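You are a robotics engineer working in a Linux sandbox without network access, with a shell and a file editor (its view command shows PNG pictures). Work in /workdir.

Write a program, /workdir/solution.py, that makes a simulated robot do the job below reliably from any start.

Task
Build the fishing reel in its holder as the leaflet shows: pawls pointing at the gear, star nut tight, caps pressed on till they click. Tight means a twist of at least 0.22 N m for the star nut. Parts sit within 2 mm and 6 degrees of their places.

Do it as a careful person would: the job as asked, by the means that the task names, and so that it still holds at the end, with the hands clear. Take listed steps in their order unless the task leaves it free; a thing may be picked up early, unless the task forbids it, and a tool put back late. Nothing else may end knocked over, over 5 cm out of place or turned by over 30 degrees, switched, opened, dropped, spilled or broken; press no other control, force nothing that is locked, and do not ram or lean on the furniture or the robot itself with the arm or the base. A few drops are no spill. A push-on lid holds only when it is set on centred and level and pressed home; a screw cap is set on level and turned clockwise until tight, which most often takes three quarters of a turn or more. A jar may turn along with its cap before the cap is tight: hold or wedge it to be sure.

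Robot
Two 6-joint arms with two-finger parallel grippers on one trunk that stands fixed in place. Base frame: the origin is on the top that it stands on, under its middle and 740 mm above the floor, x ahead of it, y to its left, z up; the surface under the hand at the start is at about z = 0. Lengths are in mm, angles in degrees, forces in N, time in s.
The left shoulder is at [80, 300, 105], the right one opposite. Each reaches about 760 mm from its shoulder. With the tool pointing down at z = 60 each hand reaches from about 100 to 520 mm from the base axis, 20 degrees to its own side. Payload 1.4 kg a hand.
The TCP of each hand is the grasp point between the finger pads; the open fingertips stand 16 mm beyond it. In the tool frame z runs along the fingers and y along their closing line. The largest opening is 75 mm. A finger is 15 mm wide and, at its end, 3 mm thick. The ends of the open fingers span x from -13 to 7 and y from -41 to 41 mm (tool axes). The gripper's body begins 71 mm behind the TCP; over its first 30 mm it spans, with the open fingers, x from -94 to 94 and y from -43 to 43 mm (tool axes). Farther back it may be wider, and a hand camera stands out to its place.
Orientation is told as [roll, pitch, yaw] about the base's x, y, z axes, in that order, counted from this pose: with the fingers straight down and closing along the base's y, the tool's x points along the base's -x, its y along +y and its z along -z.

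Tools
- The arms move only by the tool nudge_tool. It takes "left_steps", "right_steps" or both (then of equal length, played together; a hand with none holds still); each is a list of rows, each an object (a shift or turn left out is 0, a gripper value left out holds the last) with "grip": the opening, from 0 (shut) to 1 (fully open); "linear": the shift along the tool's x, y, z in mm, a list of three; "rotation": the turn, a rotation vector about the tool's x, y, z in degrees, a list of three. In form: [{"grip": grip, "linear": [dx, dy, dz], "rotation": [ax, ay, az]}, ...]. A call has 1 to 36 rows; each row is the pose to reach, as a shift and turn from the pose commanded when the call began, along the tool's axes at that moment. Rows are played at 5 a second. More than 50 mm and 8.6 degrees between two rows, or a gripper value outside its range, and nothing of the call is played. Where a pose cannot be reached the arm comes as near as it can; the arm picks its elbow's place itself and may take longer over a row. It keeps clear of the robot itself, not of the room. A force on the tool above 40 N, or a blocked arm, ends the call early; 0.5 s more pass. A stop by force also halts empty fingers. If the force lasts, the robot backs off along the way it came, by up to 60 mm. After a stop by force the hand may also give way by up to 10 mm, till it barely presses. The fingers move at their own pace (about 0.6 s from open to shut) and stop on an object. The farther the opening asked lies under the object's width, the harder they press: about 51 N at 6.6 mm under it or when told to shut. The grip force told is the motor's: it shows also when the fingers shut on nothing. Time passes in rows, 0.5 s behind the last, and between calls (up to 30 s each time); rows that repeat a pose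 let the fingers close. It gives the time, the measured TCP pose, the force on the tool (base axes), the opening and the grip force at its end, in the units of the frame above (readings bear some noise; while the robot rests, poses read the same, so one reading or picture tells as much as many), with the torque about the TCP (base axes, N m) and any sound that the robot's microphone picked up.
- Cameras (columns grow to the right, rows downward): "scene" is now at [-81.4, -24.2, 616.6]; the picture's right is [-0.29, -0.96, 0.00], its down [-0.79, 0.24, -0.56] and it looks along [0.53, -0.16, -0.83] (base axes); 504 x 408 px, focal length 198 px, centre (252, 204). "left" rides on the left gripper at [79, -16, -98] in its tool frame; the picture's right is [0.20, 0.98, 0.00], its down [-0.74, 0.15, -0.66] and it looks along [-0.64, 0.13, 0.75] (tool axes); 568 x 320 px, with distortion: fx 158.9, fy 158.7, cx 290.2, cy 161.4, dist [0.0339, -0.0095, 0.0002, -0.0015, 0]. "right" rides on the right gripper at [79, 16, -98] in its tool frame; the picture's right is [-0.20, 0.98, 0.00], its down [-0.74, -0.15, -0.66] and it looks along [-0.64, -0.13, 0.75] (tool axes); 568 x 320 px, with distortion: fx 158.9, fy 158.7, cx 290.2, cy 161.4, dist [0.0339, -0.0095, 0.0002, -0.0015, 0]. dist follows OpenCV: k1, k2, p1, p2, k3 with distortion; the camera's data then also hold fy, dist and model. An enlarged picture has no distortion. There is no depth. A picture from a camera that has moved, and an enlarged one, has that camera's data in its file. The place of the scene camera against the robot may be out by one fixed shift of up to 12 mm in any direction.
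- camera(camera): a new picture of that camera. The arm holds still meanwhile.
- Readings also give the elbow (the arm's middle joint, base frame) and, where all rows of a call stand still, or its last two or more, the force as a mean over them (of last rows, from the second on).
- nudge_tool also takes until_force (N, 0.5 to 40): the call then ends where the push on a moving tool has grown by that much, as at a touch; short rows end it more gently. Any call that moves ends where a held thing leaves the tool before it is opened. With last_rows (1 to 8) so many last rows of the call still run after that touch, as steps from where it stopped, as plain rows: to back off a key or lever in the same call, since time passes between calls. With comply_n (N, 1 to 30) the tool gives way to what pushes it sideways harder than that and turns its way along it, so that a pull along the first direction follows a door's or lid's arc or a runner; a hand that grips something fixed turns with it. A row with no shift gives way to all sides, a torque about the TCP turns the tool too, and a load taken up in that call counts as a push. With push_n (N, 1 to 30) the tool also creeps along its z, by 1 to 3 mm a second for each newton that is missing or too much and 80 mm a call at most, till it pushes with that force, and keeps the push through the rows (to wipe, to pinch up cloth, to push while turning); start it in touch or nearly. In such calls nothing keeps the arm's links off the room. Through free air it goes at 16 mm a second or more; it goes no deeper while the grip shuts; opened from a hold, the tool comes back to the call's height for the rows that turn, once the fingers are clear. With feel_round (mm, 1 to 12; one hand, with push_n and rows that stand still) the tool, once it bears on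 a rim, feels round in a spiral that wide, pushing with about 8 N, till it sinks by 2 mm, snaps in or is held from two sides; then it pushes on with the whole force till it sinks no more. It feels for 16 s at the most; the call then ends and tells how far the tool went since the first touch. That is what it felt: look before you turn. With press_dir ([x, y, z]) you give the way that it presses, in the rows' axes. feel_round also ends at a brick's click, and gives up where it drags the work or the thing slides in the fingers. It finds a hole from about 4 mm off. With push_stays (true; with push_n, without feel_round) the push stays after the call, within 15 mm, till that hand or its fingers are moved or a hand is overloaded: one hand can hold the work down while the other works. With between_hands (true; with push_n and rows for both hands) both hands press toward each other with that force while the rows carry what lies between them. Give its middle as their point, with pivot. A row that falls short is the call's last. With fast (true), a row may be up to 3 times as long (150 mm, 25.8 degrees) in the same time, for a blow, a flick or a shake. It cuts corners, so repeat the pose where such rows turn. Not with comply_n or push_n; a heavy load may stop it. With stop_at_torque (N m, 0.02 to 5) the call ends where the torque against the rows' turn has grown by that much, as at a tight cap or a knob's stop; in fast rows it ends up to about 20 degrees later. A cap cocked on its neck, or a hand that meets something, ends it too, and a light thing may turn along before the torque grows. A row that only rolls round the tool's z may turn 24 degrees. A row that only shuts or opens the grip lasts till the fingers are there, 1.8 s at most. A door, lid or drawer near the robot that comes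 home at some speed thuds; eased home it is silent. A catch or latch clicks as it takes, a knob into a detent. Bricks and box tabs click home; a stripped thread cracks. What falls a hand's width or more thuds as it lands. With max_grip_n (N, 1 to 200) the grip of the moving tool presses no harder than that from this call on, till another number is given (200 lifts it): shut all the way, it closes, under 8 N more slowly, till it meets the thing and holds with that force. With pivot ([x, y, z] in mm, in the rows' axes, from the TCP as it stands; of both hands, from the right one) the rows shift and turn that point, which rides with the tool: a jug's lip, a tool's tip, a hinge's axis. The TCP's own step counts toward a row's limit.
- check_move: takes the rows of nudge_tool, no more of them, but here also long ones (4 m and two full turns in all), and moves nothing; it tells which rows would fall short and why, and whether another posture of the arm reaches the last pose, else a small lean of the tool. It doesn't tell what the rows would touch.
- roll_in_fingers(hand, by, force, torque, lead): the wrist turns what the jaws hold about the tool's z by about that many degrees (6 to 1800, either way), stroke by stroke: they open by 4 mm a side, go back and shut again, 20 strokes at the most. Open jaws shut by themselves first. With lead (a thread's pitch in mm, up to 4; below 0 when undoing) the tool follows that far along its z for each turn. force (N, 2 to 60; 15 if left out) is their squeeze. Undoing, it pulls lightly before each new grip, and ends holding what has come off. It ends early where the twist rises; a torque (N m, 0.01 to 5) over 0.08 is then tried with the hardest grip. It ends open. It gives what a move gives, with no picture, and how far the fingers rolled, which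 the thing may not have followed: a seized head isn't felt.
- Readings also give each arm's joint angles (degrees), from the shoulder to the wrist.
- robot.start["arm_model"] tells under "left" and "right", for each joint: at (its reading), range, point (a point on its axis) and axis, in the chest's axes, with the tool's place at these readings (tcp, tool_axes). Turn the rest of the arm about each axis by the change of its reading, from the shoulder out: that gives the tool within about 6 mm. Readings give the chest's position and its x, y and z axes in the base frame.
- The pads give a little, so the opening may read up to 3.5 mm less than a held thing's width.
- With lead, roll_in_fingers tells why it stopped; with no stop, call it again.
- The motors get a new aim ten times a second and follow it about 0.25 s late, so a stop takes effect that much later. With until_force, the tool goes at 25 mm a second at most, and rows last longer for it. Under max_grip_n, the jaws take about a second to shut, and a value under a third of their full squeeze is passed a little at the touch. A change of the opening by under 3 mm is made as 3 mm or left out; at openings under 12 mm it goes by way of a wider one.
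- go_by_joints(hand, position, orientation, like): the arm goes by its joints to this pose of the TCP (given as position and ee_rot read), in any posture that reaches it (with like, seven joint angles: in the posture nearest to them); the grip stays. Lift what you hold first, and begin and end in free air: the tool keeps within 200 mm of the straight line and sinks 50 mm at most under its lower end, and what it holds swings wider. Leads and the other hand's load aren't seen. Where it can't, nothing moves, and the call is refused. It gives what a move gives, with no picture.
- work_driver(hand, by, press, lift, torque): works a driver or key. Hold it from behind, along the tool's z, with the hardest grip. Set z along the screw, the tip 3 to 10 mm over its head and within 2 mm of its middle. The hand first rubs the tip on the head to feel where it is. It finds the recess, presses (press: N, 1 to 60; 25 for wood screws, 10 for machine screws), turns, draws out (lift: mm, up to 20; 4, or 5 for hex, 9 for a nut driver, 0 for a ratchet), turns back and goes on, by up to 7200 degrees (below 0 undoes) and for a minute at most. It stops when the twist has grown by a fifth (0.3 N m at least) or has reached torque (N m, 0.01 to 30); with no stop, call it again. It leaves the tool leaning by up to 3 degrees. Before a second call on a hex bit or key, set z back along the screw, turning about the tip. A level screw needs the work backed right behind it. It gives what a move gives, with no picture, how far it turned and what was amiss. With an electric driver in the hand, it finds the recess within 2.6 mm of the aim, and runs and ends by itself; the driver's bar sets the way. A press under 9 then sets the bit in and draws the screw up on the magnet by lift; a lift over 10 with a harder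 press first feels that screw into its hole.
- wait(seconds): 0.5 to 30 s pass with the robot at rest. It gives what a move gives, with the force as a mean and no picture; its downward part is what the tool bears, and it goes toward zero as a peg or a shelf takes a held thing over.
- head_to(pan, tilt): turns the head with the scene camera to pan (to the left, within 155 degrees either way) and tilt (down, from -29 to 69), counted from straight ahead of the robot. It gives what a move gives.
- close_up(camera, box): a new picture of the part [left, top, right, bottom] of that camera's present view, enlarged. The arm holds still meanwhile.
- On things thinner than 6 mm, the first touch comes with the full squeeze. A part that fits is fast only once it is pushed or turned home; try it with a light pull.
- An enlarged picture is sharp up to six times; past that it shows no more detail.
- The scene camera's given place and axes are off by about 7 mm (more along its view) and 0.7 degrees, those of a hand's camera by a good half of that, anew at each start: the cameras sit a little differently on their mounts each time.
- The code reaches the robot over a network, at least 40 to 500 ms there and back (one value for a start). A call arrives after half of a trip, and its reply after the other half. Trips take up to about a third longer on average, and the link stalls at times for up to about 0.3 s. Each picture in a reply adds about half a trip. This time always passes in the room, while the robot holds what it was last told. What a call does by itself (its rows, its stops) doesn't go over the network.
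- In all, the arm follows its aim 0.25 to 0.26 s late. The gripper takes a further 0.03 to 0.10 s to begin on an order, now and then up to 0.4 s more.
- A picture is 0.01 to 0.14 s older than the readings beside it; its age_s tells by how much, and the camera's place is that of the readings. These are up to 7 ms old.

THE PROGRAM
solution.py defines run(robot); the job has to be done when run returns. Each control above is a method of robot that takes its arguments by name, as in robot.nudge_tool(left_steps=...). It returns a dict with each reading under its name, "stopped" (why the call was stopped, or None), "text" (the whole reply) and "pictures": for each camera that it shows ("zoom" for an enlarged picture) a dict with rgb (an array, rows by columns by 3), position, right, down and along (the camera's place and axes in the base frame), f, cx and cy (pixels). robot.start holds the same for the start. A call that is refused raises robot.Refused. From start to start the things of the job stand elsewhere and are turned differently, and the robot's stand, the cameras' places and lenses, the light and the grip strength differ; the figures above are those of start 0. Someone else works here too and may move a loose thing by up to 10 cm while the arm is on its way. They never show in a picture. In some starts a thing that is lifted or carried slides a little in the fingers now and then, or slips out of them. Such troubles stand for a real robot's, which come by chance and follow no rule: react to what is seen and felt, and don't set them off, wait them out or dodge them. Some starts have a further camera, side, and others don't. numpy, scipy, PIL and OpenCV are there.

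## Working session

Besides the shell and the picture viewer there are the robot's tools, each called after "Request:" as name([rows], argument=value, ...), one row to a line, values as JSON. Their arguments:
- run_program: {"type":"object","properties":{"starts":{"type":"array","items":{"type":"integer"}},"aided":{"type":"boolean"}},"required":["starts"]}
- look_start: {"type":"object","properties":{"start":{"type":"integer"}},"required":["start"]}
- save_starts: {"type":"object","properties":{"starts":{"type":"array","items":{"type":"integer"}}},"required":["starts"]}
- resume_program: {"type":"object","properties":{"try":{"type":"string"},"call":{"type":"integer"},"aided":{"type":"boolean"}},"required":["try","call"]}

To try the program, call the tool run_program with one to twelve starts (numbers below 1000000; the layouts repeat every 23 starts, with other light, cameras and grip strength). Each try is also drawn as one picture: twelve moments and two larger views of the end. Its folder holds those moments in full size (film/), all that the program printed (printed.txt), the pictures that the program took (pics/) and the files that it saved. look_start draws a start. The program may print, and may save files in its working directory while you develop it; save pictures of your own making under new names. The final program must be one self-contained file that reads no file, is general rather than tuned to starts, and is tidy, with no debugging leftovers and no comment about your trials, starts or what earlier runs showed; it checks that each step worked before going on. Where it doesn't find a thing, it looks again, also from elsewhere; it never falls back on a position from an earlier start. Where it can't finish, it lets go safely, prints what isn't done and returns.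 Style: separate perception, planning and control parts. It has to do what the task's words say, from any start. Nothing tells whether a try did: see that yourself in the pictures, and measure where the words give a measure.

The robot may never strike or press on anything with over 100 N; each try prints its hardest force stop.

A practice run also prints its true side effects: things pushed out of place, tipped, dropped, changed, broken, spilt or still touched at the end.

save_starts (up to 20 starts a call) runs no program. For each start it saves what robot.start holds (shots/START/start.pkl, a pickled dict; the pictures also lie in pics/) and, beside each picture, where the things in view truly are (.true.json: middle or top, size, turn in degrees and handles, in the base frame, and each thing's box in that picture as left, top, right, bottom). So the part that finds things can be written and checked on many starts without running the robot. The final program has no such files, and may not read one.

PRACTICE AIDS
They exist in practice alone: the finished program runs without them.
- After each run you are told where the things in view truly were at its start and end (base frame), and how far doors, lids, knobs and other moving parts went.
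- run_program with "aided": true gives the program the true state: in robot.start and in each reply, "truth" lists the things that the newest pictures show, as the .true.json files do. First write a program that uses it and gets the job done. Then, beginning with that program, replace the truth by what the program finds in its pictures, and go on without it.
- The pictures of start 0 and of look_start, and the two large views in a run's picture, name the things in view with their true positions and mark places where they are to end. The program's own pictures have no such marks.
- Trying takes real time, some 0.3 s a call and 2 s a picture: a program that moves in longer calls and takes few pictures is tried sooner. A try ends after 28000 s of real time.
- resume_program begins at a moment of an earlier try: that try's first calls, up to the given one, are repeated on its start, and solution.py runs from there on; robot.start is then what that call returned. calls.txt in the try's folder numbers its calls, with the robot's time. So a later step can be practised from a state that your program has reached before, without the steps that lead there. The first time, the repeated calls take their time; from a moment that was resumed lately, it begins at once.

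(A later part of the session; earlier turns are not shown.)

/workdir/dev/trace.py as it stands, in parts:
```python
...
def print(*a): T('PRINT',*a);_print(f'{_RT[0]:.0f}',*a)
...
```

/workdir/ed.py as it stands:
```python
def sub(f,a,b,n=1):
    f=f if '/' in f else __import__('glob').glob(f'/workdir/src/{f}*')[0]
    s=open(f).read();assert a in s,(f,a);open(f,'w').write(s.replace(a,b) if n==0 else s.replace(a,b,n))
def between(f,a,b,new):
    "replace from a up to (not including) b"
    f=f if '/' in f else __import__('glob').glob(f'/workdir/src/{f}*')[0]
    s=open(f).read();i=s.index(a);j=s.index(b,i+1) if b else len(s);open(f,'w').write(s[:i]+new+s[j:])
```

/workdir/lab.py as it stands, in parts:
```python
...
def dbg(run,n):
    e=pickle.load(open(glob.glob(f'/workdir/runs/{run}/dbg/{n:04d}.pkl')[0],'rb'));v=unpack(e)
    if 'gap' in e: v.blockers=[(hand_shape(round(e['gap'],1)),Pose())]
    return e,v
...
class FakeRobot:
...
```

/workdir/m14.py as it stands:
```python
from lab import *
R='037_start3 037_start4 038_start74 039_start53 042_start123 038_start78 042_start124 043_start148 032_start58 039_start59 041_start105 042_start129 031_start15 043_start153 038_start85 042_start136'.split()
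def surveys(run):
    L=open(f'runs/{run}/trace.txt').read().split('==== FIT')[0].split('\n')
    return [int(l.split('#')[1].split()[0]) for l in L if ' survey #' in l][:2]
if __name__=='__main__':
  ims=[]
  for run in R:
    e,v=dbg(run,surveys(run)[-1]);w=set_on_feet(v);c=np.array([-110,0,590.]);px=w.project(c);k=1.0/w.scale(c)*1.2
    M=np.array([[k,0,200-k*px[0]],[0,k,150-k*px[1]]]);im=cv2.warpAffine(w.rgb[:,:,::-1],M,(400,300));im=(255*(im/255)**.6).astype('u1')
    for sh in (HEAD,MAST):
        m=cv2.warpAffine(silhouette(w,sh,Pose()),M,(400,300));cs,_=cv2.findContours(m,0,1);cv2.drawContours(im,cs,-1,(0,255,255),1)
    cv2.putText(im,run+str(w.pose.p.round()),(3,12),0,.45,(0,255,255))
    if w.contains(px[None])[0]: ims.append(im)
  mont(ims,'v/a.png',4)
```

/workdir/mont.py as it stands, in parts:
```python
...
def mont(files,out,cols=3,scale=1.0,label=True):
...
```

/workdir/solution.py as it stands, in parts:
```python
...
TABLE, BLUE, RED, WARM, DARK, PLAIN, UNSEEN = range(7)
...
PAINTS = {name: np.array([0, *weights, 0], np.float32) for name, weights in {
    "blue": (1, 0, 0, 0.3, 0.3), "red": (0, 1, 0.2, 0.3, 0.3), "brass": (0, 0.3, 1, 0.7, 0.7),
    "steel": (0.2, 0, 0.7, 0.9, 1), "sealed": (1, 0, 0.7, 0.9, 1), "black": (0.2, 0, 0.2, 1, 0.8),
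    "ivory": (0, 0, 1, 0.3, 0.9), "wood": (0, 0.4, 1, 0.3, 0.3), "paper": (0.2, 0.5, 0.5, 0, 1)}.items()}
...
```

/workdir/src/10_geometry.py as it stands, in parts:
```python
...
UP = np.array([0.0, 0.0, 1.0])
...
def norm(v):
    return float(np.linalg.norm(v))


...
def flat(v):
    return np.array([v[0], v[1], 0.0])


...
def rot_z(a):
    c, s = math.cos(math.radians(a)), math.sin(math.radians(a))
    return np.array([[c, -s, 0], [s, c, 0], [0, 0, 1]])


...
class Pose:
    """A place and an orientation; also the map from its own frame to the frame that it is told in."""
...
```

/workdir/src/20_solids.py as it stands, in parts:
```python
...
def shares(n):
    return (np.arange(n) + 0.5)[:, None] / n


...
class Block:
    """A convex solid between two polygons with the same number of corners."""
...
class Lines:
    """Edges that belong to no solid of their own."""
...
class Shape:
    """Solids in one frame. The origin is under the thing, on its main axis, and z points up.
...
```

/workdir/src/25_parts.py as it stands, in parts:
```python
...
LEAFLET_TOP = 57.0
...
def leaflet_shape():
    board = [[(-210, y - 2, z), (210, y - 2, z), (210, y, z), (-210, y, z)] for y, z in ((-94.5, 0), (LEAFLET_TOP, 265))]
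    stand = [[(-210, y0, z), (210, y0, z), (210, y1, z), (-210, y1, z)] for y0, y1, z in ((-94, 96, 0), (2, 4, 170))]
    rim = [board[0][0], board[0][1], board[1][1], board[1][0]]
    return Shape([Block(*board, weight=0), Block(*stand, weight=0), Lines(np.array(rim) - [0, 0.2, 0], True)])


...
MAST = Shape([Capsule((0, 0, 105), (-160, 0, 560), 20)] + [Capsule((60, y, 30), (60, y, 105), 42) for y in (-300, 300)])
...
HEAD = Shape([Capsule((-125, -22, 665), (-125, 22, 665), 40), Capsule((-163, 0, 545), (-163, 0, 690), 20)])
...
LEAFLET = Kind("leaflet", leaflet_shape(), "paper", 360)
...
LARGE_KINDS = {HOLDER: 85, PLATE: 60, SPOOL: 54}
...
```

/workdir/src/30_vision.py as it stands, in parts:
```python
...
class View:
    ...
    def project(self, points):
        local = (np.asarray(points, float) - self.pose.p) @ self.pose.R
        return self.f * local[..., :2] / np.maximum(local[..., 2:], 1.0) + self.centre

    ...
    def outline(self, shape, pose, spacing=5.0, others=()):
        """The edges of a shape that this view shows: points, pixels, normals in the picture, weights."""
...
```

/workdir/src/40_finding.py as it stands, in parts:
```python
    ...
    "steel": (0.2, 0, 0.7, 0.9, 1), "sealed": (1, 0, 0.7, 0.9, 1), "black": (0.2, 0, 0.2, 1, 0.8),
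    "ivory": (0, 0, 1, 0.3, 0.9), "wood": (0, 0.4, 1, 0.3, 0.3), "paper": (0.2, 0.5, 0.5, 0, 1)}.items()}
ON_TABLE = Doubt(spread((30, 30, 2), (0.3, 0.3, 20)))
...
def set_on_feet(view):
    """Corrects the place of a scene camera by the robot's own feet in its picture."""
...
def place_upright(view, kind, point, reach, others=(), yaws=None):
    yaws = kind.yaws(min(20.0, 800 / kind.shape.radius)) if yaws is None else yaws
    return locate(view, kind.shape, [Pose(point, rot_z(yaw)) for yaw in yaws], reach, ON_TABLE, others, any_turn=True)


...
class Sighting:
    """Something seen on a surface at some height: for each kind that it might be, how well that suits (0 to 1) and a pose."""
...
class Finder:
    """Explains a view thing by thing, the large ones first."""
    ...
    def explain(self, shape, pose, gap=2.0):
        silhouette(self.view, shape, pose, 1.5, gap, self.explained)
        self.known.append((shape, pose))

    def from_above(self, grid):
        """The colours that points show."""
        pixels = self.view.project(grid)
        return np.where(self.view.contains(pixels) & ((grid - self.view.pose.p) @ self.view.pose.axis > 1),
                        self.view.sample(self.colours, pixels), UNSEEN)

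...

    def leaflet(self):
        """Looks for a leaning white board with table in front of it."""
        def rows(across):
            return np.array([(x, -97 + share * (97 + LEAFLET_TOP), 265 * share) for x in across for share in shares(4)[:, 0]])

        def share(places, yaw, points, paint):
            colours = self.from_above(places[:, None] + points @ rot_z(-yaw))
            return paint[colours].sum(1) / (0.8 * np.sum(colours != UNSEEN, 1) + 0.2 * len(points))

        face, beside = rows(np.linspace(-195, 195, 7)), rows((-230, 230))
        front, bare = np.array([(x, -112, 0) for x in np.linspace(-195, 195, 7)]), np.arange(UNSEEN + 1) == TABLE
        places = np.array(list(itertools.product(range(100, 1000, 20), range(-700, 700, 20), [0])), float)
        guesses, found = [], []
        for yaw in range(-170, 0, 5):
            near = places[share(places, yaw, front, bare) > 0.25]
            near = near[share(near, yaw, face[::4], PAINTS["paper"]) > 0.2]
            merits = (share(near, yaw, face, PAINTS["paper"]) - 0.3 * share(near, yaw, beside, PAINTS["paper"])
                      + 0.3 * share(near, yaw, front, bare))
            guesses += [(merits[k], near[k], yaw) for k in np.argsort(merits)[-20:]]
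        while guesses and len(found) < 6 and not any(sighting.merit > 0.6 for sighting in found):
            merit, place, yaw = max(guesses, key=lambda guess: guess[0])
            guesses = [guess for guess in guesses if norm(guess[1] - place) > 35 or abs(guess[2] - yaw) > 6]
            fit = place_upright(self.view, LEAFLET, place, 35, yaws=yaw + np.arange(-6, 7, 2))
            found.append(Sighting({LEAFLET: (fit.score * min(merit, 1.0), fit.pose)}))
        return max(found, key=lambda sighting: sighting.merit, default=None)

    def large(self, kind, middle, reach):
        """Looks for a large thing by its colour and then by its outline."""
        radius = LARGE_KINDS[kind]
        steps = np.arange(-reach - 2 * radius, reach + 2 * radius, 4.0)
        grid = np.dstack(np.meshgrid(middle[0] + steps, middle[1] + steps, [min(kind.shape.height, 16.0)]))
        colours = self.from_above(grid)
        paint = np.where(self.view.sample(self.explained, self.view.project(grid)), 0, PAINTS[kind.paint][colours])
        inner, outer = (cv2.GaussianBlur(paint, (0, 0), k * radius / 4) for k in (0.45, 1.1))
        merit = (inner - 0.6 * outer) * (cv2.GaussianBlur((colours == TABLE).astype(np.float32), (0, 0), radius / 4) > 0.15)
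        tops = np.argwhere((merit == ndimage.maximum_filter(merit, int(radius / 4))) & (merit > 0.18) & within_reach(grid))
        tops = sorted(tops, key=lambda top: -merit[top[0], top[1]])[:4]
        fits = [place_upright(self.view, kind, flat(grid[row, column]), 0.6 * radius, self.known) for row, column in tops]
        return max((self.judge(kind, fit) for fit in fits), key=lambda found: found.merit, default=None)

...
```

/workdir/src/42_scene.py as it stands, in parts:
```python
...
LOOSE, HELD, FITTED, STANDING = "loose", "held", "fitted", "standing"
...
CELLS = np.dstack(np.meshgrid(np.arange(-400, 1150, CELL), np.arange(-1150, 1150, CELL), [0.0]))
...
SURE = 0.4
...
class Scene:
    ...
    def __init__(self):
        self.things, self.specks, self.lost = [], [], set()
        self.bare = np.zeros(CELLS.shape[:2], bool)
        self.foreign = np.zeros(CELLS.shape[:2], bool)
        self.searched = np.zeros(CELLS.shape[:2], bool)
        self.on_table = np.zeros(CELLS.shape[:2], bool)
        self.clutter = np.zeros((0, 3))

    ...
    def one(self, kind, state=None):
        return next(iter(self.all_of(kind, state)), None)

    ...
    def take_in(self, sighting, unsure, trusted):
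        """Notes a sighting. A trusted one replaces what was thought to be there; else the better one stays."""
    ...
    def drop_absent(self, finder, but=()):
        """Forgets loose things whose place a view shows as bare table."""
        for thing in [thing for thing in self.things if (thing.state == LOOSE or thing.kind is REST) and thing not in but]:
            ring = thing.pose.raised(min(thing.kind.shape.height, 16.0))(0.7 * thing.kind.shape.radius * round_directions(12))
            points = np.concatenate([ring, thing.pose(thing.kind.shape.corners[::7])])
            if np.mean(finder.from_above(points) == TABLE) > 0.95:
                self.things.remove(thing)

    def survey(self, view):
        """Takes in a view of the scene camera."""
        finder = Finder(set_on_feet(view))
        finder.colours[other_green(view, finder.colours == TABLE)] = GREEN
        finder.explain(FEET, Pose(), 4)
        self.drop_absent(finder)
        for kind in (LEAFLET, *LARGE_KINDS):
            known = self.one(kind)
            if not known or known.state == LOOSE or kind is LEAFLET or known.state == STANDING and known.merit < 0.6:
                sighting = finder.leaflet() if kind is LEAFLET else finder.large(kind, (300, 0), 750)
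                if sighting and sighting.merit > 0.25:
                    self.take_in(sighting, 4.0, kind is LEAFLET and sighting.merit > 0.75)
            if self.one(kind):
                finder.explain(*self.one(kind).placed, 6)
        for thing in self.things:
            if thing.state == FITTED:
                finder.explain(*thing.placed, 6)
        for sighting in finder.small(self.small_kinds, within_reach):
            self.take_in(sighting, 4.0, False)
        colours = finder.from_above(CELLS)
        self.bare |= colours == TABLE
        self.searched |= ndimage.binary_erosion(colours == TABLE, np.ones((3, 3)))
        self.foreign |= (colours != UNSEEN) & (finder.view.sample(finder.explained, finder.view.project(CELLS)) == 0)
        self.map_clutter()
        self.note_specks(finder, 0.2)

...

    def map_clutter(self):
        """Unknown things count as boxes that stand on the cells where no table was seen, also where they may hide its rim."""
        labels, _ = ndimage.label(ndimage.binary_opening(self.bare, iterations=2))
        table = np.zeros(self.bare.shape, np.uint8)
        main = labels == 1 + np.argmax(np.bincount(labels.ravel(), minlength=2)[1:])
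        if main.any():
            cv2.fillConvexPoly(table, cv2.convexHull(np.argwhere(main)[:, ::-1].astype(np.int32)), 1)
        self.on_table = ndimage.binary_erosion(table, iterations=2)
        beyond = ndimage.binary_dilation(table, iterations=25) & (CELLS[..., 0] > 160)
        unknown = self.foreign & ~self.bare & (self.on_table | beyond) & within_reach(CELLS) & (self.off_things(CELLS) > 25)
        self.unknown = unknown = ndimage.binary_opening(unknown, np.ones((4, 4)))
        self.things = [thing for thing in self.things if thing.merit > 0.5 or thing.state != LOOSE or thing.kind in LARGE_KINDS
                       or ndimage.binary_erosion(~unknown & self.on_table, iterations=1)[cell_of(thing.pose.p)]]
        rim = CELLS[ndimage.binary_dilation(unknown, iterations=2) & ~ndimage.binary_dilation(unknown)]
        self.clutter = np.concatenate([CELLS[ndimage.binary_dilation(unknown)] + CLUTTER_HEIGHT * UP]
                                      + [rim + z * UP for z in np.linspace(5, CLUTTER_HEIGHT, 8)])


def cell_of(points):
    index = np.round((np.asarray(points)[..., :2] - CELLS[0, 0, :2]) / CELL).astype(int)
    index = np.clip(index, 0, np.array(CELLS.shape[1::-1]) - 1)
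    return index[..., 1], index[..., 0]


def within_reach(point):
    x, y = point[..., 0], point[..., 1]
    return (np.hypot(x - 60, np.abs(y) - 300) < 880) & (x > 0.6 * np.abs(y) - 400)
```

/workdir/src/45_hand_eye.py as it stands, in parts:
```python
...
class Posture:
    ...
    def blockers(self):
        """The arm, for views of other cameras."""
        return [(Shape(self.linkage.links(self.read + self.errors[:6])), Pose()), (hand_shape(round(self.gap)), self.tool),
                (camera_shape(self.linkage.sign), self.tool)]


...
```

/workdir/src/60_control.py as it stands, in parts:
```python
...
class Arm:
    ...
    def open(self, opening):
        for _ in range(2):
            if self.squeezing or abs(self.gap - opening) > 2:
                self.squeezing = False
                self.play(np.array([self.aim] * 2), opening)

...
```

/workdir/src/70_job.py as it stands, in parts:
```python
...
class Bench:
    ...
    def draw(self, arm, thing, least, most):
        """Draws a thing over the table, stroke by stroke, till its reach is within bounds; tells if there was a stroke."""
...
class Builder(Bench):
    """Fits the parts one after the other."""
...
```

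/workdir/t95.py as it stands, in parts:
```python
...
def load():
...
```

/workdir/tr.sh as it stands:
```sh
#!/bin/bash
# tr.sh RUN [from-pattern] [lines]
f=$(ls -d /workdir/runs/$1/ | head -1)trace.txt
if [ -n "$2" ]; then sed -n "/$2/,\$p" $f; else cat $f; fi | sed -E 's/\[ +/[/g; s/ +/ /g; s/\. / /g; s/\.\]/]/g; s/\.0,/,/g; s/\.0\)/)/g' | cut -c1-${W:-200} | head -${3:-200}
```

View /workdir/v/a.png

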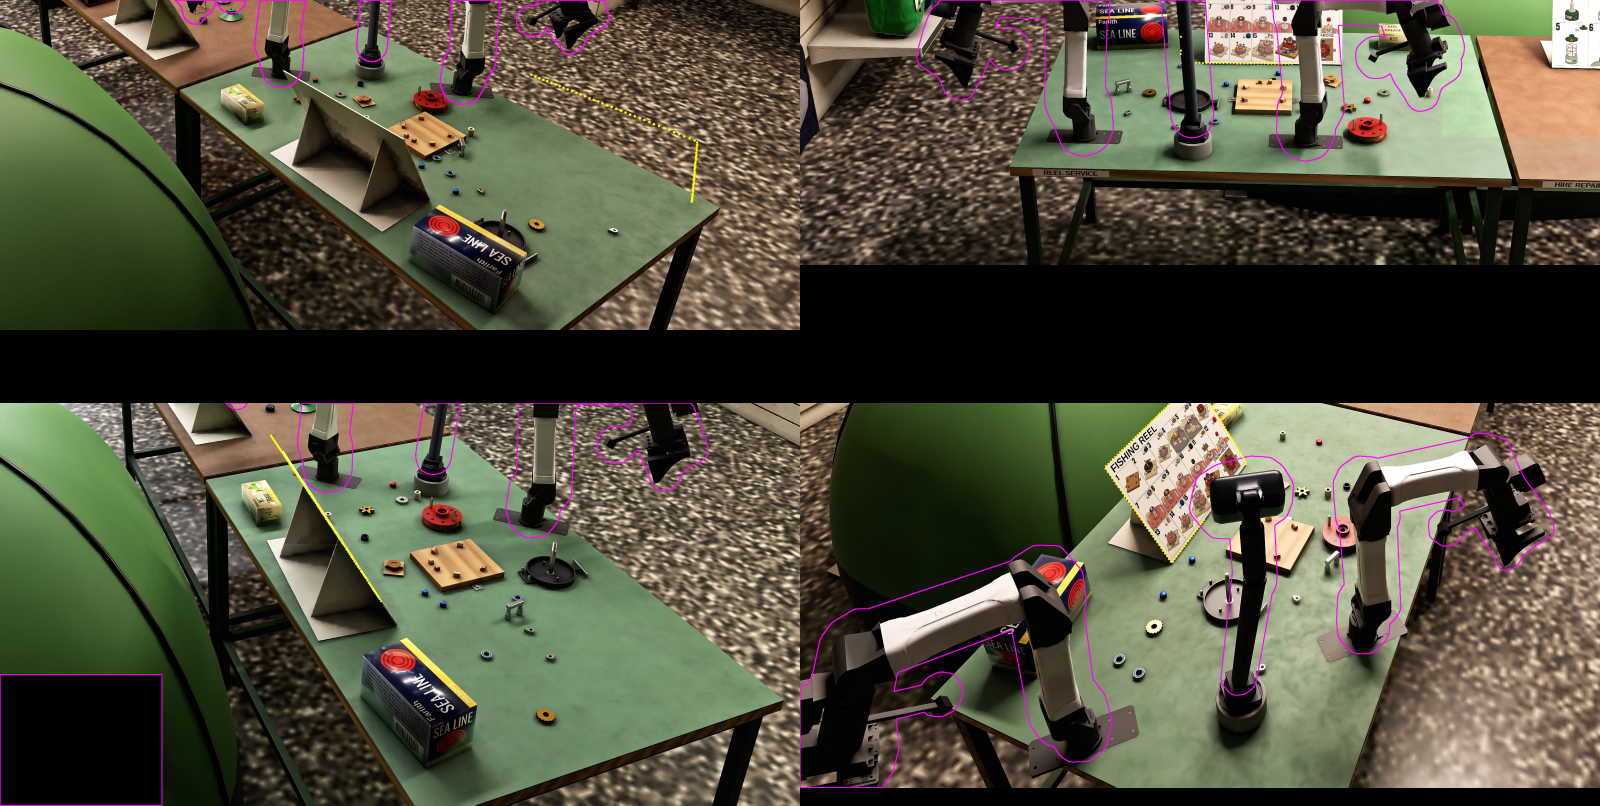

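```bash
cd /workdir && python3 - <<'E'
from ed import *
between('40','''    def leaflet(self):''','''    def large(self''','''    def leaflet(self, places):
        """Looks at some places for a leaning white board with table around it."""
        def rows(across):
            return np.array([(x, -97 + share * (97 + LEAFLET_TOP), 265 * share) for x in across for share in shares(4)[:, 0]])

        def share(near, yaw, points, paint):
            colours = self.from_above(near[:, None] + points @ rot_z(-yaw))
            return paint[colours].sum(1) / (0.8 * np.sum(colours != UNSEEN, 1) + 0.2 * len(points))

        across, bare, paper = np.linspace(-195, 195, 7), np.arange(UNSEEN + 1) == TABLE, PAINTS["paper"]
        front, under, behind = (np.array([(x, y, 0) for x in across]) for y in (-112, 70, 112))
        guesses, found = [], []
        for yaw in range(-170, 0, 5):
            around = np.maximum(share(places, yaw, front, bare), share(places, yaw, behind, bare))
            near, around = places[around > 0.25], around[around > 0.25]
            merits = (share(near, yaw, rows(across), paper) - share(near, yaw, under, bare)
                      + 0.3 * (around - share(near, yaw, rows((-230, 230)), paper)))
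            guesses += [(merits[k], near[k], yaw) for k in np.argsort(merits)[-20:]]
        while guesses and len(found) < 6 and not any(sighting.merit > 0.8 for sighting in found):
            merit, place, yaw = max(guesses, key=lambda guess: guess[0])
            guesses = [guess for guess in guesses if norm(guess[1] - place) > 35 or abs(guess[2] - yaw) > 6]
            fit = place_upright(self.view, LEAFLET, place, 35, yaws=yaw + np.arange(-6, 7, 2))
            found.append(Sighting({LEAFLET: (fit.score * min(merit + 0.2, 1.0), fit.pose)}))
        return max(found, key=lambda sighting: sighting.merit, default=None)

''')
sub('40','''    def large(self, kind, middle, reach):
        """Looks for a large thing by its colour and then by its outline."""''','''    def large(self, kind, middle, reach, wanted):
        """Looks for a large thing at places that are wanted, by its colour and then by its outline."""''')
sub('40','''& (merit > 0.18) & within_reach(grid))''','''& (merit > 0.18) & wanted(grid))''')
sub('25','''    rim = [board[0][0], board[0][1], board[1][1], board[1][0]]
    return Shape([Block(*board, weight=0), Block(*stand, weight=0), Lines(np.array(rim) - [0, 0.2, 0], True)])''',
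'''    rim, foot = np.array([board[0][0], board[0][1], board[1][1], board[1][0]]), np.array(stand[0][1:] + stand[0][:1])
    return Shape([Block(*board, weight=0), Block(*stand, weight=0), Lines(rim - [0, 0.2, 0], True), Lines(1.002 * foot, False)])''')
sub('42','''        self.drop_absent(finder)
        for kind in (LEAFLET, *LARGE_KINDS):
            known = self.one(kind)
            if not known or known.state == LOOSE or kind is LEAFLET or known.state == STANDING and known.merit < 0.6:
                sighting = finder.leaflet() if kind is LEAFLET else finder.large(kind, (300, 0), 750)
                if sighting and sighting.merit > 0.25:
                    self.take_in(sighting, 4.0, kind is LEAFLET and sighting.merit > 0.75)
            if self.one(kind):
                finder.explain(*self.one(kind).placed, 6)
''','''        self.drop_absent(finder)
        colours = finder.from_above(CELLS)
        self.bare |= colours == TABLE
        self.map_table()
        sighting = finder.leaflet(CELLS[::2, ::2][self.by_table(CELLS[::2, ::2]) & (colours != TABLE)[::2, ::2]])
        if sighting and sighting.merit > SURE:
            self.take_in(sighting, 4.0, sighting.merit > 0.75)
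        for kind in (LEAFLET, *LARGE_KINDS):
            known = self.one(kind)
            if kind is not LEAFLET and (not known or known.state == LOOSE or known.state == STANDING and known.merit < 0.6):
                sighting = finder.large(kind, (300, 0), 750, self.by_table)
                if sighting and sighting.merit > 0.25:
                    self.take_in(sighting, 4.0, False)
            if self.one(kind):
                finder.explain(*self.one(kind).placed, 6)
''')
sub('42','''        colours = finder.from_above(CELLS)
        self.bare |= colours == TABLE
        self.searched''','''        self.searched''')
between('42','''    def map_clutter(self):''','''        unknown = self.foreign''','''    def map_table(self):
        """The table spans the largest bare area that was seen."""
        labels, _ = ndimage.label(ndimage.binary_opening(self.bare, iterations=2))
        table = np.zeros(self.bare.shape, np.uint8)
        main = labels == 1 + np.argmax(np.bincount(labels.ravel(), minlength=2)[1:])
        if main.any():
            cv2.fillConvexPoly(table, cv2.convexHull(np.argwhere(main)[:, ::-1].astype(np.int32)), 1)
        self.on_table = ndimage.binary_erosion(table, iterations=2)

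    def by_table(self, points):
        """Which points are within reach, and on the table or next to what was seen of it."""
        return within_reach(points) & ndimage.binary_dilation(self.on_table, iterations=20)[cell_of(points)]

    def map_clutter(self):
        """Unknown things count as boxes that stand on the cells where no table was seen, also where they may hide its rim."""
        self.map_table()
        beyond = ndimage.binary_dilation(self.on_table, iterations=27) & (CELLS[..., 0] > 160)
''')
E
cat > m16.py <<'E'
from m14 import *
seen={}
for d in sorted(glob.glob('runs/0[2-9][0-9]_start*/dbg/0001.pkl')):
    run=d.split('/')[1];s=int(run.split('start')[1].split('_')[0]);e=pickle.load(open(d,'rb'))
    if e['tag']=='survey' and 'qs' in e and len(surveys(run))==2: seen[s]=run
part=int(sys.argv[1]);Finder.small=lambda *a:[]
last={s%23:s for s in sorted(seen) if seen[s] not in R}
for s in [s for s in sorted(seen,key=lambda s:(s%23,s)) if seen[s] in R or s in last.values()][part::2]:
    if len(sys.argv)>2 and seen[s] not in R: continue
    run=seen[s];b=Builder(FakeRobot(s%23));o=[];sc=b.scene
    for n in surveys(run):
        e,v=dbg(run,n)
        for a in b.arms: a.posture.read=e['qs'][a.side]
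        v.blockers=[(MAST,Pose())]+[x for a in b.arms for x in a.posture.blockers()]+[(HEAD,Pose())]*int(v.pose.p[2]>800)
        sc.survey(v);l=sc.one(LEAFLET);D=ndimage.distance_transform_cdt(~sc.on_table,'taxicab')
        o.append('%.2f %4d %4d %4d d%d'%(l.merit,*l.pose.p[:2],l.pose.yaw,D[cell_of(l.pose.p)]) if l else None)
    for k in LARGE_KINDS:
        h=sc.one(k);o.append('%.2f %4d %4d d%d'%(h.merit,*h.pose.p[:2],D[cell_of(h.pose.p)]) if h else None)
    print('%2d %3d'%(s%23,s),'F' if v.pose.p[2]>800 else 'h',*o,sep=' | ',flush=True)
E
export OMP_NUM_THREADS=1; time (python3 m16.py 0 > v/l0.txt & python3 m16.py 1 > v/l1.txt; wait); sort -n v/l0.txt v/l1.txt
```

```text
 0 138 | h | 0.83  645   36  -47 d0 | 0.89  646   35  -47 d0 | 0.65  402 -209 d0 | 0.61  188  -73 d0 | None
 1 116 | h | 0.92  626 -238  -92 d0 | 0.92  628 -238  -91 d0 | 0.69  286 -180 d0 | 0.71  142  -62 d0 | 0.70  161 -623 d0
 2  94 | h | 0.86  502 -106 -136 d0 | 0.86  502 -107 -136 d0 | 0.66  288  166 d0 | 0.63  377  308 d0 | 0.81  -78  -99 d0
 3   3 | F | 0.92  625 -149  -89 d7 | 0.92  625 -150  -89 d0 | 0.68  286 -182 d0 | 0.64  172   52 d0 | 0.64  439 -223 d0
 3 141 | h | 0.92  629 -144  -88 d0 | 0.95  629 -145  -88 d0 | 0.66  286 -180 d0 | 0.73  172   53 d0 | 0.62  439 -222 d0
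 4   4 | F | 0.92  581  -76 -133 d9 | 0.92  581  -77 -133 d0 | 0.68  355  163 d0 | 0.74  781  301 d0 | 0.32  133   74 d0
 4 142 | h | 0.88  585  -71 -132 d10 | 0.88  582  -71 -133 d0 | 0.68  358  166 d0 | 0.48  780  304 d0 | 0.72  134   76 d0
 5  74 | F | 0.92  675  -14  -46 d1 | 0.92  675  -14  -46 d1 | 0.52  402 -210 d0 | 0.53  188 -127 d0 | 0.59  511 -410 d0
 5 143 | h | 0.89  671  -11  -46 d0 | 0.91  669  -12  -46 d0 | 0.68  402 -209 d0 | 0.60  188 -127 d0 | 0.62  508 -407 d0
 6 121 | h | 0.97  639  113  -91 d5 | 0.97  639  112  -91 d0 | 0.68  286  120 d0 | 0.62  276  296 d0 | 0.72  296 -263 d0
 7  53 | F | None | None | 0.52  356  166 d0 | None | 0.50  170  192 d7
 7 168 | h | 0.85  600  -63 -130 d0 | 0.85  601  -64 -130 d0 | 0.68  358  166 d0 | 0.53  784  311 d0 | 0.66  173  192 d0
 8   8 | h | 0.94  612 -198  -88 d0 | 0.94  613 -199  -88 d0 | 0.65  287 -180 d0 | 0.71  258   32 d0 | 0.76  106 -468 d0
 8 123 | F | 0.93  604 -198  -88 d0 | 0.94  604 -198  -88 d0 | 0.60  285 -180 d0 | None | 0.52  107 -467 d0
 9  78 | F | 0.81  544 -115 -139 d0 | 0.84  543 -116 -139 d0 | 0.65  352  165 d0 | 0.68  289  385 d0 | 0.62  162   74 d0
 9 101 | h | 0.84  553 -114 -139 d0 | 0.84  552 -114 -139 d0 | 0.71  358  166 d0 | 0.49  293  385 d0 | 0.71  166   74 d0
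 9 124 | F | None | 0.77  543 -116 -139 d0 | 0.65  352  164 d0 | 0.69  288  384 d0 | 0.60  163   74 d0
10  10 | h | 0.89  590  -19 -132 d0 | 0.89  591  -19 -132 d0 | 0.61  357  237 d0 | 0.62  292  395 d0 | 0.67  197  113 d0
10 148 | F | 0.92  581  -31 -132 d0 | 0.92  580  -32 -132 d0 | 0.58  353  231 d0 | 0.61  288  390 d0 | 0.58  195  111 d0
11 126 | h | 0.88  598  -64 -134 d0 | 0.88  597  -65 -134 d0 | 0.68  358  166 d0 | 0.67  271  338 d0 | 0.75  124  106 d0
12  58 | F | 0.86  562   -5 -134 d0 | 0.86  562   -5 -134 d0 | 0.64  354  235 d0 | 0.60  644  416 d0 | 0.61  148  109 d0
12 127 | h | 0.86  570   -4 -134 d0 | 0.86  570   -4 -134 d0 | 0.64  358  237 d0 | 0.65  645  416 d0 | 0.73  150  110 d0
13  59 | F | 0.91  600  -99 -136 d0 | 0.91  599 -100 -135 d0 | 0.64  356  160 d0 | 0.60  483  305 d0 | 0.61  233  262 d0
13 105 | F | 0.93  600  -89 -135 d0 | 0.93  599  -90 -135 d0 | 0.64  355  163 d0 | 0.62  481  308 d0 | 0.66  232  263 d0
13 151 | h | 0.91  601  -83 -135 d0 | 0.91  602  -83 -135 d0 | 0.67  358  166 d0 | 0.60  484  311 d0 | 0.66  235  265 d0
14  83 | h | 0.84  620   68  -45 d0 | 0.88  621   68  -45 d0 | 0.62  402 -209 d0 | 0.61  286  -53 d0 | None
14 129 | F | None | 0.80  623   72  -45 d15 | 0.37  400 -207 d0 | None | 0.72  246 -410 d0
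15  15 | F | 0.90  650  -29  -44 d6 | 0.91  650  -29  -44 d0 | 0.62  401 -209 d0 | 0.55  262  -51 d0 | None
15  84 | h | 0.87  654  -28  -44 d0 | 0.91  653  -28  -44 d0 | 0.66  402 -209 d0 | 0.62  262  -51 d0 | 0.62  345 -383 d2
15 153 | F | 0.89  654  -31  -44 d7 | 0.89  654  -31  -44 d25 | 0.43  403 -210 d12 | 0.35  263  -52 d32 | 0.28  345 -384 d0
16  85 | F | 0.85  580  -36 -136 d2 | 0.89  581  -34 -136 d0 | 0.63  358  229 d0 | 0.65  515  386 d0 | 0.54  240  129 d0
16 154 | h | 0.89  584  -21 -134 d0 | 0.89  584  -21 -134 d0 | 0.67  358  237 d0 | None | 0.70  240  133 d0
17 132 | h | 0.84  634   30  -45 d0 | 0.87  635   29  -45 d0 | 0.66  402 -209 d0 | 0.62  267  -93 d0 | 0.62  342 -381 d1
18 156 | h | 0.84  647   37  -47 d0 | 0.90  644   36  -47 d0 | 0.62  402 -209 d0 | 0.60  245  -53 d0 | 0.60  305 -325 d0
19 157 | h | 0.90  595   23 -139 d0 | 0.90  595   22 -139 d0 | 0.66  357  237 d0 | None | 0.71  179  169 d0
20  89 | h | 0.86  642   28  -45 d0 | 0.90  640   27  -45 d0 | 0.67  402 -209 d0 | 0.62  225  -51 d0 | 0.67  279 -344 d0
21  21 | h | 0.91  633 -140  -91 d0 | 0.96  634 -140  -91 d0 | 0.65  287 -181 d0 | 0.73  187  -15 d0 | 0.66  241 -693 d0
21 136 | F | 0.83  637 -142  -92 d0 | 0.84  639 -143  -91 d0 | 0.47  284 -179 d0 | 0.67  189  -15 d0 | 0.60  243 -692 d0
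22 137 | h | 0.96  624  120  -88 d6 | 0.96  616  121  -88 d0 | 0.69  286  120 d0 | 0.62  298  340 d0 | 0.77  132   88 d0
real	4m1.373s
user	7m41.171s
sys	0m3.753s
```

```bash
cd /workdir && python3 - <<'E'
from ed import *
sub('42','''"""The table spans the largest bare area that was seen."""''','''"""The table spans the large bare areas that were seen."""''')
sub('42','''        table = np.zeros(self.bare.shape, np.uint8)
        main = labels == 1 + np.argmax(np.bincount(labels.ravel(), minlength=2)[1:])
''','''        table, areas = np.zeros(self.bare.shape, np.uint8), np.bincount(labels.ravel(), labels.ravel() > 0)
        main = (areas > 0.1 * areas.max())[labels]
''')
E
cat > m18.py <<'E'
from m14 import *
run='039_start53';s=53;b=Builder(FakeRobot(s%23));sc=b.scene;Finder.small=lambda *a:[]
for n in surveys(run):
    e,v=dbg(run,n)
    for a in b.arms: a.posture.read=e['qs'][a.side]
    v.blockers=[(MAST,Pose())]+[x for a in b.arms for x in a.posture.blockers()]+[(HEAD,Pose())]
    pu=place_upright
    def spy(view,kind,p,*a,**k):
        f=pu(view,kind,p,*a,**k)
        if kind is LEAFLET: print(p,k['yaws'][3],round(f.score,2),f.pose.p)
        return f
    import lab;lab.place_upright=spy;sc.survey(v);lab.place_upright=pu
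w=set_on_feet(v);F=Finder(w)
f=place_upright(w,LEAFLET,np.array([600,-63,0.]),35,yaws=np.arange(-136,-124,2));print('true',f.score,f.pose.p,f.pose.yaw)
pal=np.array([(60,140,60),(255,0,0),(0,0,255),(0,160,255),(0,0,0),(220,220,220),(0,255,0),(255,0,255)],'u1')
c=w.project(f.pose.p+100*UP).astype(int);sl=np.s_[max(c[1]-250,0):c[1]+250,max(c[0]-350,0):c[0]+350]
mont([pal[F.colours][sl],draw(w,LEAFLET.shape,f.pose)[sl]],'v/a.png',2)
E
python3 m18.py
```

```text
[  220. -1010.     0.] -130 0.29 [  275.66 -1064.55     0.47]
[ 260. -970.    0.] -140 0.14 [ 325.05 -989.21    0.02]
[  220. -1010.     0.] -145 0.13 [  152.96 -1071.05     0.35]
[ 280. -950.    0.] -130 0.3 [ 337.28 -950.43   -0.16]
[ 300. -950.    0.] -140 0.14 [ 359.98 -950.59    0.13]
[ 620. -610.    0.] -155 0.31 [ 583.45 -577.52    0.28]
[  220. -1010.     0.] -130 0.28 [  271.8  -1066.62     0.58]
[ 260. -970.    0.] -130 0.3 [ 334.21 -951.73   -0.08]
[  220. -1030.     0.] -140 0.14 [  257.79 -1006.79    -0.06]
[ 640. -610.    0.] -150 0.3 [ 701.42 -633.74    0.08]
[ 440. -690.    0.] -170 0.24 [ 480.65 -676.56    0.14]
[340. 810.   0.] -135 0.31 [259.83 853.56  -0.07]
true 0.8704411827611004 [584.68 -63.41  -3.29] -131.05735268086747
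```

View /workdir/v/a.png

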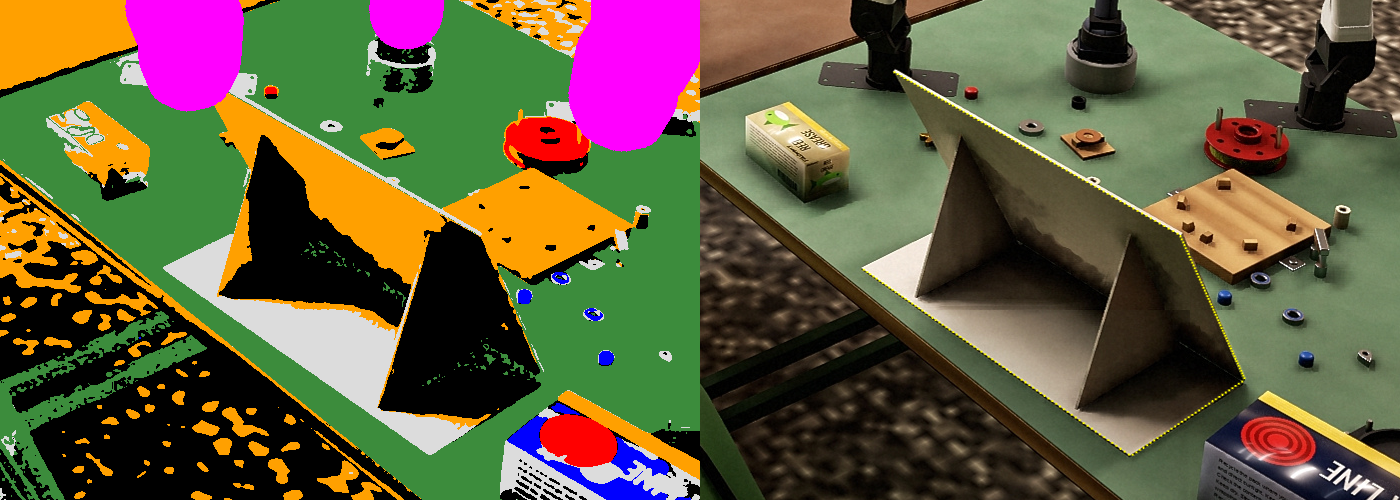

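```bash
cd /workdir && python3 - <<'E'
from ed import *
sub('40','"paper": (0.2, 0.5, 0.5, 0, 1)','"paper": (0.3, 0.8, 0.8, 0.7, 1)')
sub('40','''        guesses, found = [], []
        for yaw in range(-170, 0, 5):''','''        beside = np.concatenate([rows((-230, 230)), flat(rows((-230, 230)))])
        guesses, found = [], []
        for yaw in range(-170, 0, 5):''')
sub('40','''            merits = (share(near, yaw, rows(across), paper) - share(near, yaw, under, bare)
                      + 0.3 * (around - share(near, yaw, rows((-230, 230)), paper)))''','''            merits = (share(near, yaw, rows(across), paper) - 0.7 * share(near, yaw, beside, paper)
                      + 0.3 * around - share(near, yaw, under, bare))''')
sub('40','min(merit + 0.2, 1.0)','min(merit + 0.3, 1.0)')
sub('40','leaning white board','leaning board')
E
grep -n "^def flat" -A3 src/10_geometry.py
export OMP_NUM_THREADS=1; time (python3 m16.py 0 > v/l0.txt & python3 m16.py 1 > v/l1.txt; wait); sort -n v/l0.txt v/l1.txt | sed 's/ d0//g; s/  */ /g'
```

```text
31:def flat(v):
32-    return np.array([v[0], v[1], 0.0])
33-
34-Traceback (most recent call last):
  File "/workdir/m16.py", line 15, in <module>
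    sc.survey(v);l=sc.one(LEAFLET);D=ndimage.distance_transform_cdt(~sc.on_table,'taxicab')
    ~~~~~~~~~^^^
  File "/workdir/src/42_scene.py", line 123, in survey
    sighting = finder.leaflet(CELLS[::2, ::2][self.by_table(CELLS[::2, ::2]) & (colours != TABLE)[::2, ::2]])
  File "/workdir/src/40_finding.py", line 229, in leaflet
    beside = np.concatenate([rows((-230, 230)), flat(rows((-230, 230)))])
                                                ~~~~^^^^^^^^^^^^^^^^^^^
  File "/workdir/src/10_geometry.py", line 32, in flat
    return np.array([v[0], v[1], 0.0])
           ~~~~~~~~^^^^^^^^^^^^^^^^^^^
ValueError: setting an array element with a sequence. The requested array has an inhomogeneous shape after 1 dimensions. The detected shape was (3,) + inhomogeneous part.
Traceback (most recent call last):
  File "/workdir/m16.py", line 15, in <module>
    sc.survey(v);l=sc.one(LEAFLET);D=ndimage.distance_transform_cdt(~sc.on_table,'taxicab')
    ~~~~~~~~~^^^
  File "/workdir/src/42_scene.py", line 123, in survey
    sighting = finder.leaflet(CELLS[::2, ::2][self.by_table(CELLS[::2, ::2]) & (colours != TABLE)[::2, ::2]])
  File "/workdir/src/40_finding.py", line 229, in leaflet
    beside = np.concatenate([rows((-230, 230)), flat(rows((-230, 230)))])
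                                                ~~~~^^^^^^^^^^^^^^^^^^^
  File "/workdir/src/10_geometry.py", line 32, in flat
    return np.array([v[0], v[1], 0.0])
           ~~~~~~~~^^^^^^^^^^^^^^^^^^^
ValueError: setting an array element with a sequence. The requested array has an inhomogeneous shape after 1 dimensions. The detected shape was (3,) + inhomogeneous part.

real	0m1.058s
user	0m1.668s
sys	0m0.294s
```

```bash
cd /workdir && W=200 ./tr.sh 043_start142 "FIT 0" 60 | grep -v TRUTH
```

```text
 96.0 ==== FIT 0 back plate call 95 cpu 56
 96.0 plan back plate None
 96.0 travel left [[650, 303, 170]]
 101.0 follow #22 back plate ok 0.47 944 tool [-1.3 -2.7 -2.2] [-0.4 0.5 -0 ] thing [3.9 4.9] 0.40
 101.0 round #23 ['back plate 0.54 [784.7 308.6]'] err [-0.2 0 -0.1 -2.2 1.3 -2 -11.9 -0.7 3.4]
 103.1 plan back plate None
 103.1 PICK left back plate [784.7 308.6 0 ] r 724 way 2 lean 70 spare 6.00
 103.1 travel left [[773, 308, 119]]
 107.4 follow #24 back plate FAIL 0.39 719 tool [0 0 0] [0 0 0] thing [0 0] 0.00
 107.4 follow #25 back plate FAIL ASTRAY 0.37 721 tool [0 0 0] [0 0 0] thing [0 0] 0.00
 107.4 follow #26 back plate FAIL 0.39 719 tool [0 0 0] [0 0 0] thing [0 0] 0.00
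 107.4 PRINT Once more: the back plate isn't where it was
 107.4 plan back plate None
 109.4 travel left [[654, 307, 169]]
 111.5 follow #27 back plate ok 0.48 956 tool [0.2 0.8 0 ] [-0 -0 0.1] thing [-0.5 -1.1] -0.00
 111.5 round #28 ['back plate 0.54 [784.1 307.5]'] err [-0.1 0.1 -0.1 -2.2 1.3 -2 -11.8 -0.5 3.6]
 113.5 plan back plate None
 113.5 DRAG back plate r 724 ('lean', 64, 'q', array([2, 65, 34, 18, 8, -68]), 'style', (3, 66), 'len', 45)
 113.5 DRAG blocker of back plate None
 113.5 DRAG back plate r 945 None
 113.5 DRAG blocker of back plate None
 113.5 plan back plate None
 116.4 travel left [[654, 306, 170]]
 117.7 follow #29 back plate ok 0.48 972 tool [-0.3 0.6 -0.2] [-0 0 0.1] thing [0.3 -1 ] 0.00
 117.7 round #30 ['back plate 0.54 [784.5 306.5]'] err [-0.1 0.1 -0.1 -2.2 1.3 -2.1 -11.9 -0.4 3.6]
 119.7 plan back plate None
 119.7 DRAG back plate r 724 ('lean', 64, 'q', array([1, 66, 34, 18, 8, -68]), 'style', (3, 66), 'len', 45)
 119.7 DRAG blocker of back plate None
 119.7 DRAG back plate r 944 None
 119.7 DRAG blocker of back plate None
 119.7 PRINT Once more: the back plate can't be brought to its place
 122.3 travel left [[654, 305, 150]]
 123.6 round #31 ['back plate 0.45 [784.8 305.8]'] err [-0.1 0.1 -0.1 -2.2 1.3 -2.1 -11.9 -0.4 3.6]
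 123.6 plan back plate None
 123.6 travel left [[654, 304, 170]]
 126.9 follow #32 back plate ok 0.48 961 tool [0.3 -0.3 0.3] [-0.1 -0.1 -0 ] thing [-0.8 1.2] 0.30
 126.9 round #33 ['back plate 0.45 [784 307]'] err [-0.1 0.1 -0.1 -2.3 1.3 -2.1 -11.8 -0.3 3.7]
 128.9 plan back plate None
 128.9 DRAG back plate r 724 ('lean', 64, 'q', array([1, 65, 34, 18, 8, -68]), 'style', (3, 66), 'len', 45)
 128.9 DRAG blocker of back plate None
 128.9 DRAG back plate r 944 None
 128.9 DRAG blocker of back plate None
 128.9 plan back plate None
 131.8 travel left [[653, 305, 170]]
 133.1 follow #34 back plate ok 0.48 960 tool [-0.2 -0.3 -0.3] [-0 0.1 -0 ] thing [0.4 0.7] -0.00
 133.1 round #35 ['back plate 0.45 [784.4 307.7]'] err [-0.1 0.1 -0.1 -2.2 1.3 -2.2 -11.8 -0.4 3.6]
 135.2 plan back plate None
 135.2 DRAG back plate r 724 ('lean', 64, 'q', array([1, 66, 34, 18, 8, -68]), 'style', (3, 66), 'len', 45)
 135.2 DRAG blocker of back plate None
 135.2 DRAG back plate r 945 None
 135.2 DRAG blocker of back plate None
 135.2 PRINT Once more: the back plate can't be brought to its place
 137.9 travel left [[654, 306, 150]]
 139.2 round #36 ['back plate 0.44 [785 307.1]'] err [-0.1 0.1 -0.1 -2.2 1.3 -2.2 -11.8 -0.4 3.6]
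 139.2 plan back plate None
 139.2 travel left [[654, 305, 170]]
 142.8 follow #37 back plate ok 0.48 961 tool [0.3 -0.1 0.2] [-0 -0.1 -0 ] thing [-0.7 0.5] 0.00
 142.8 round #38 ['back plate 0.44 [784.3 307.7]'] err [-0.1 0.1 -0.1 -2.3 1.2 -2.2 -11.8 -0.3 3.6]
 144.8 plan back plate None
 144.8 DRAG back plate r 724 ('lean', 64, 'q', array([1, 65, 34, 18, 8, -68]), 'style', (3, 66), 'len', 45)
```

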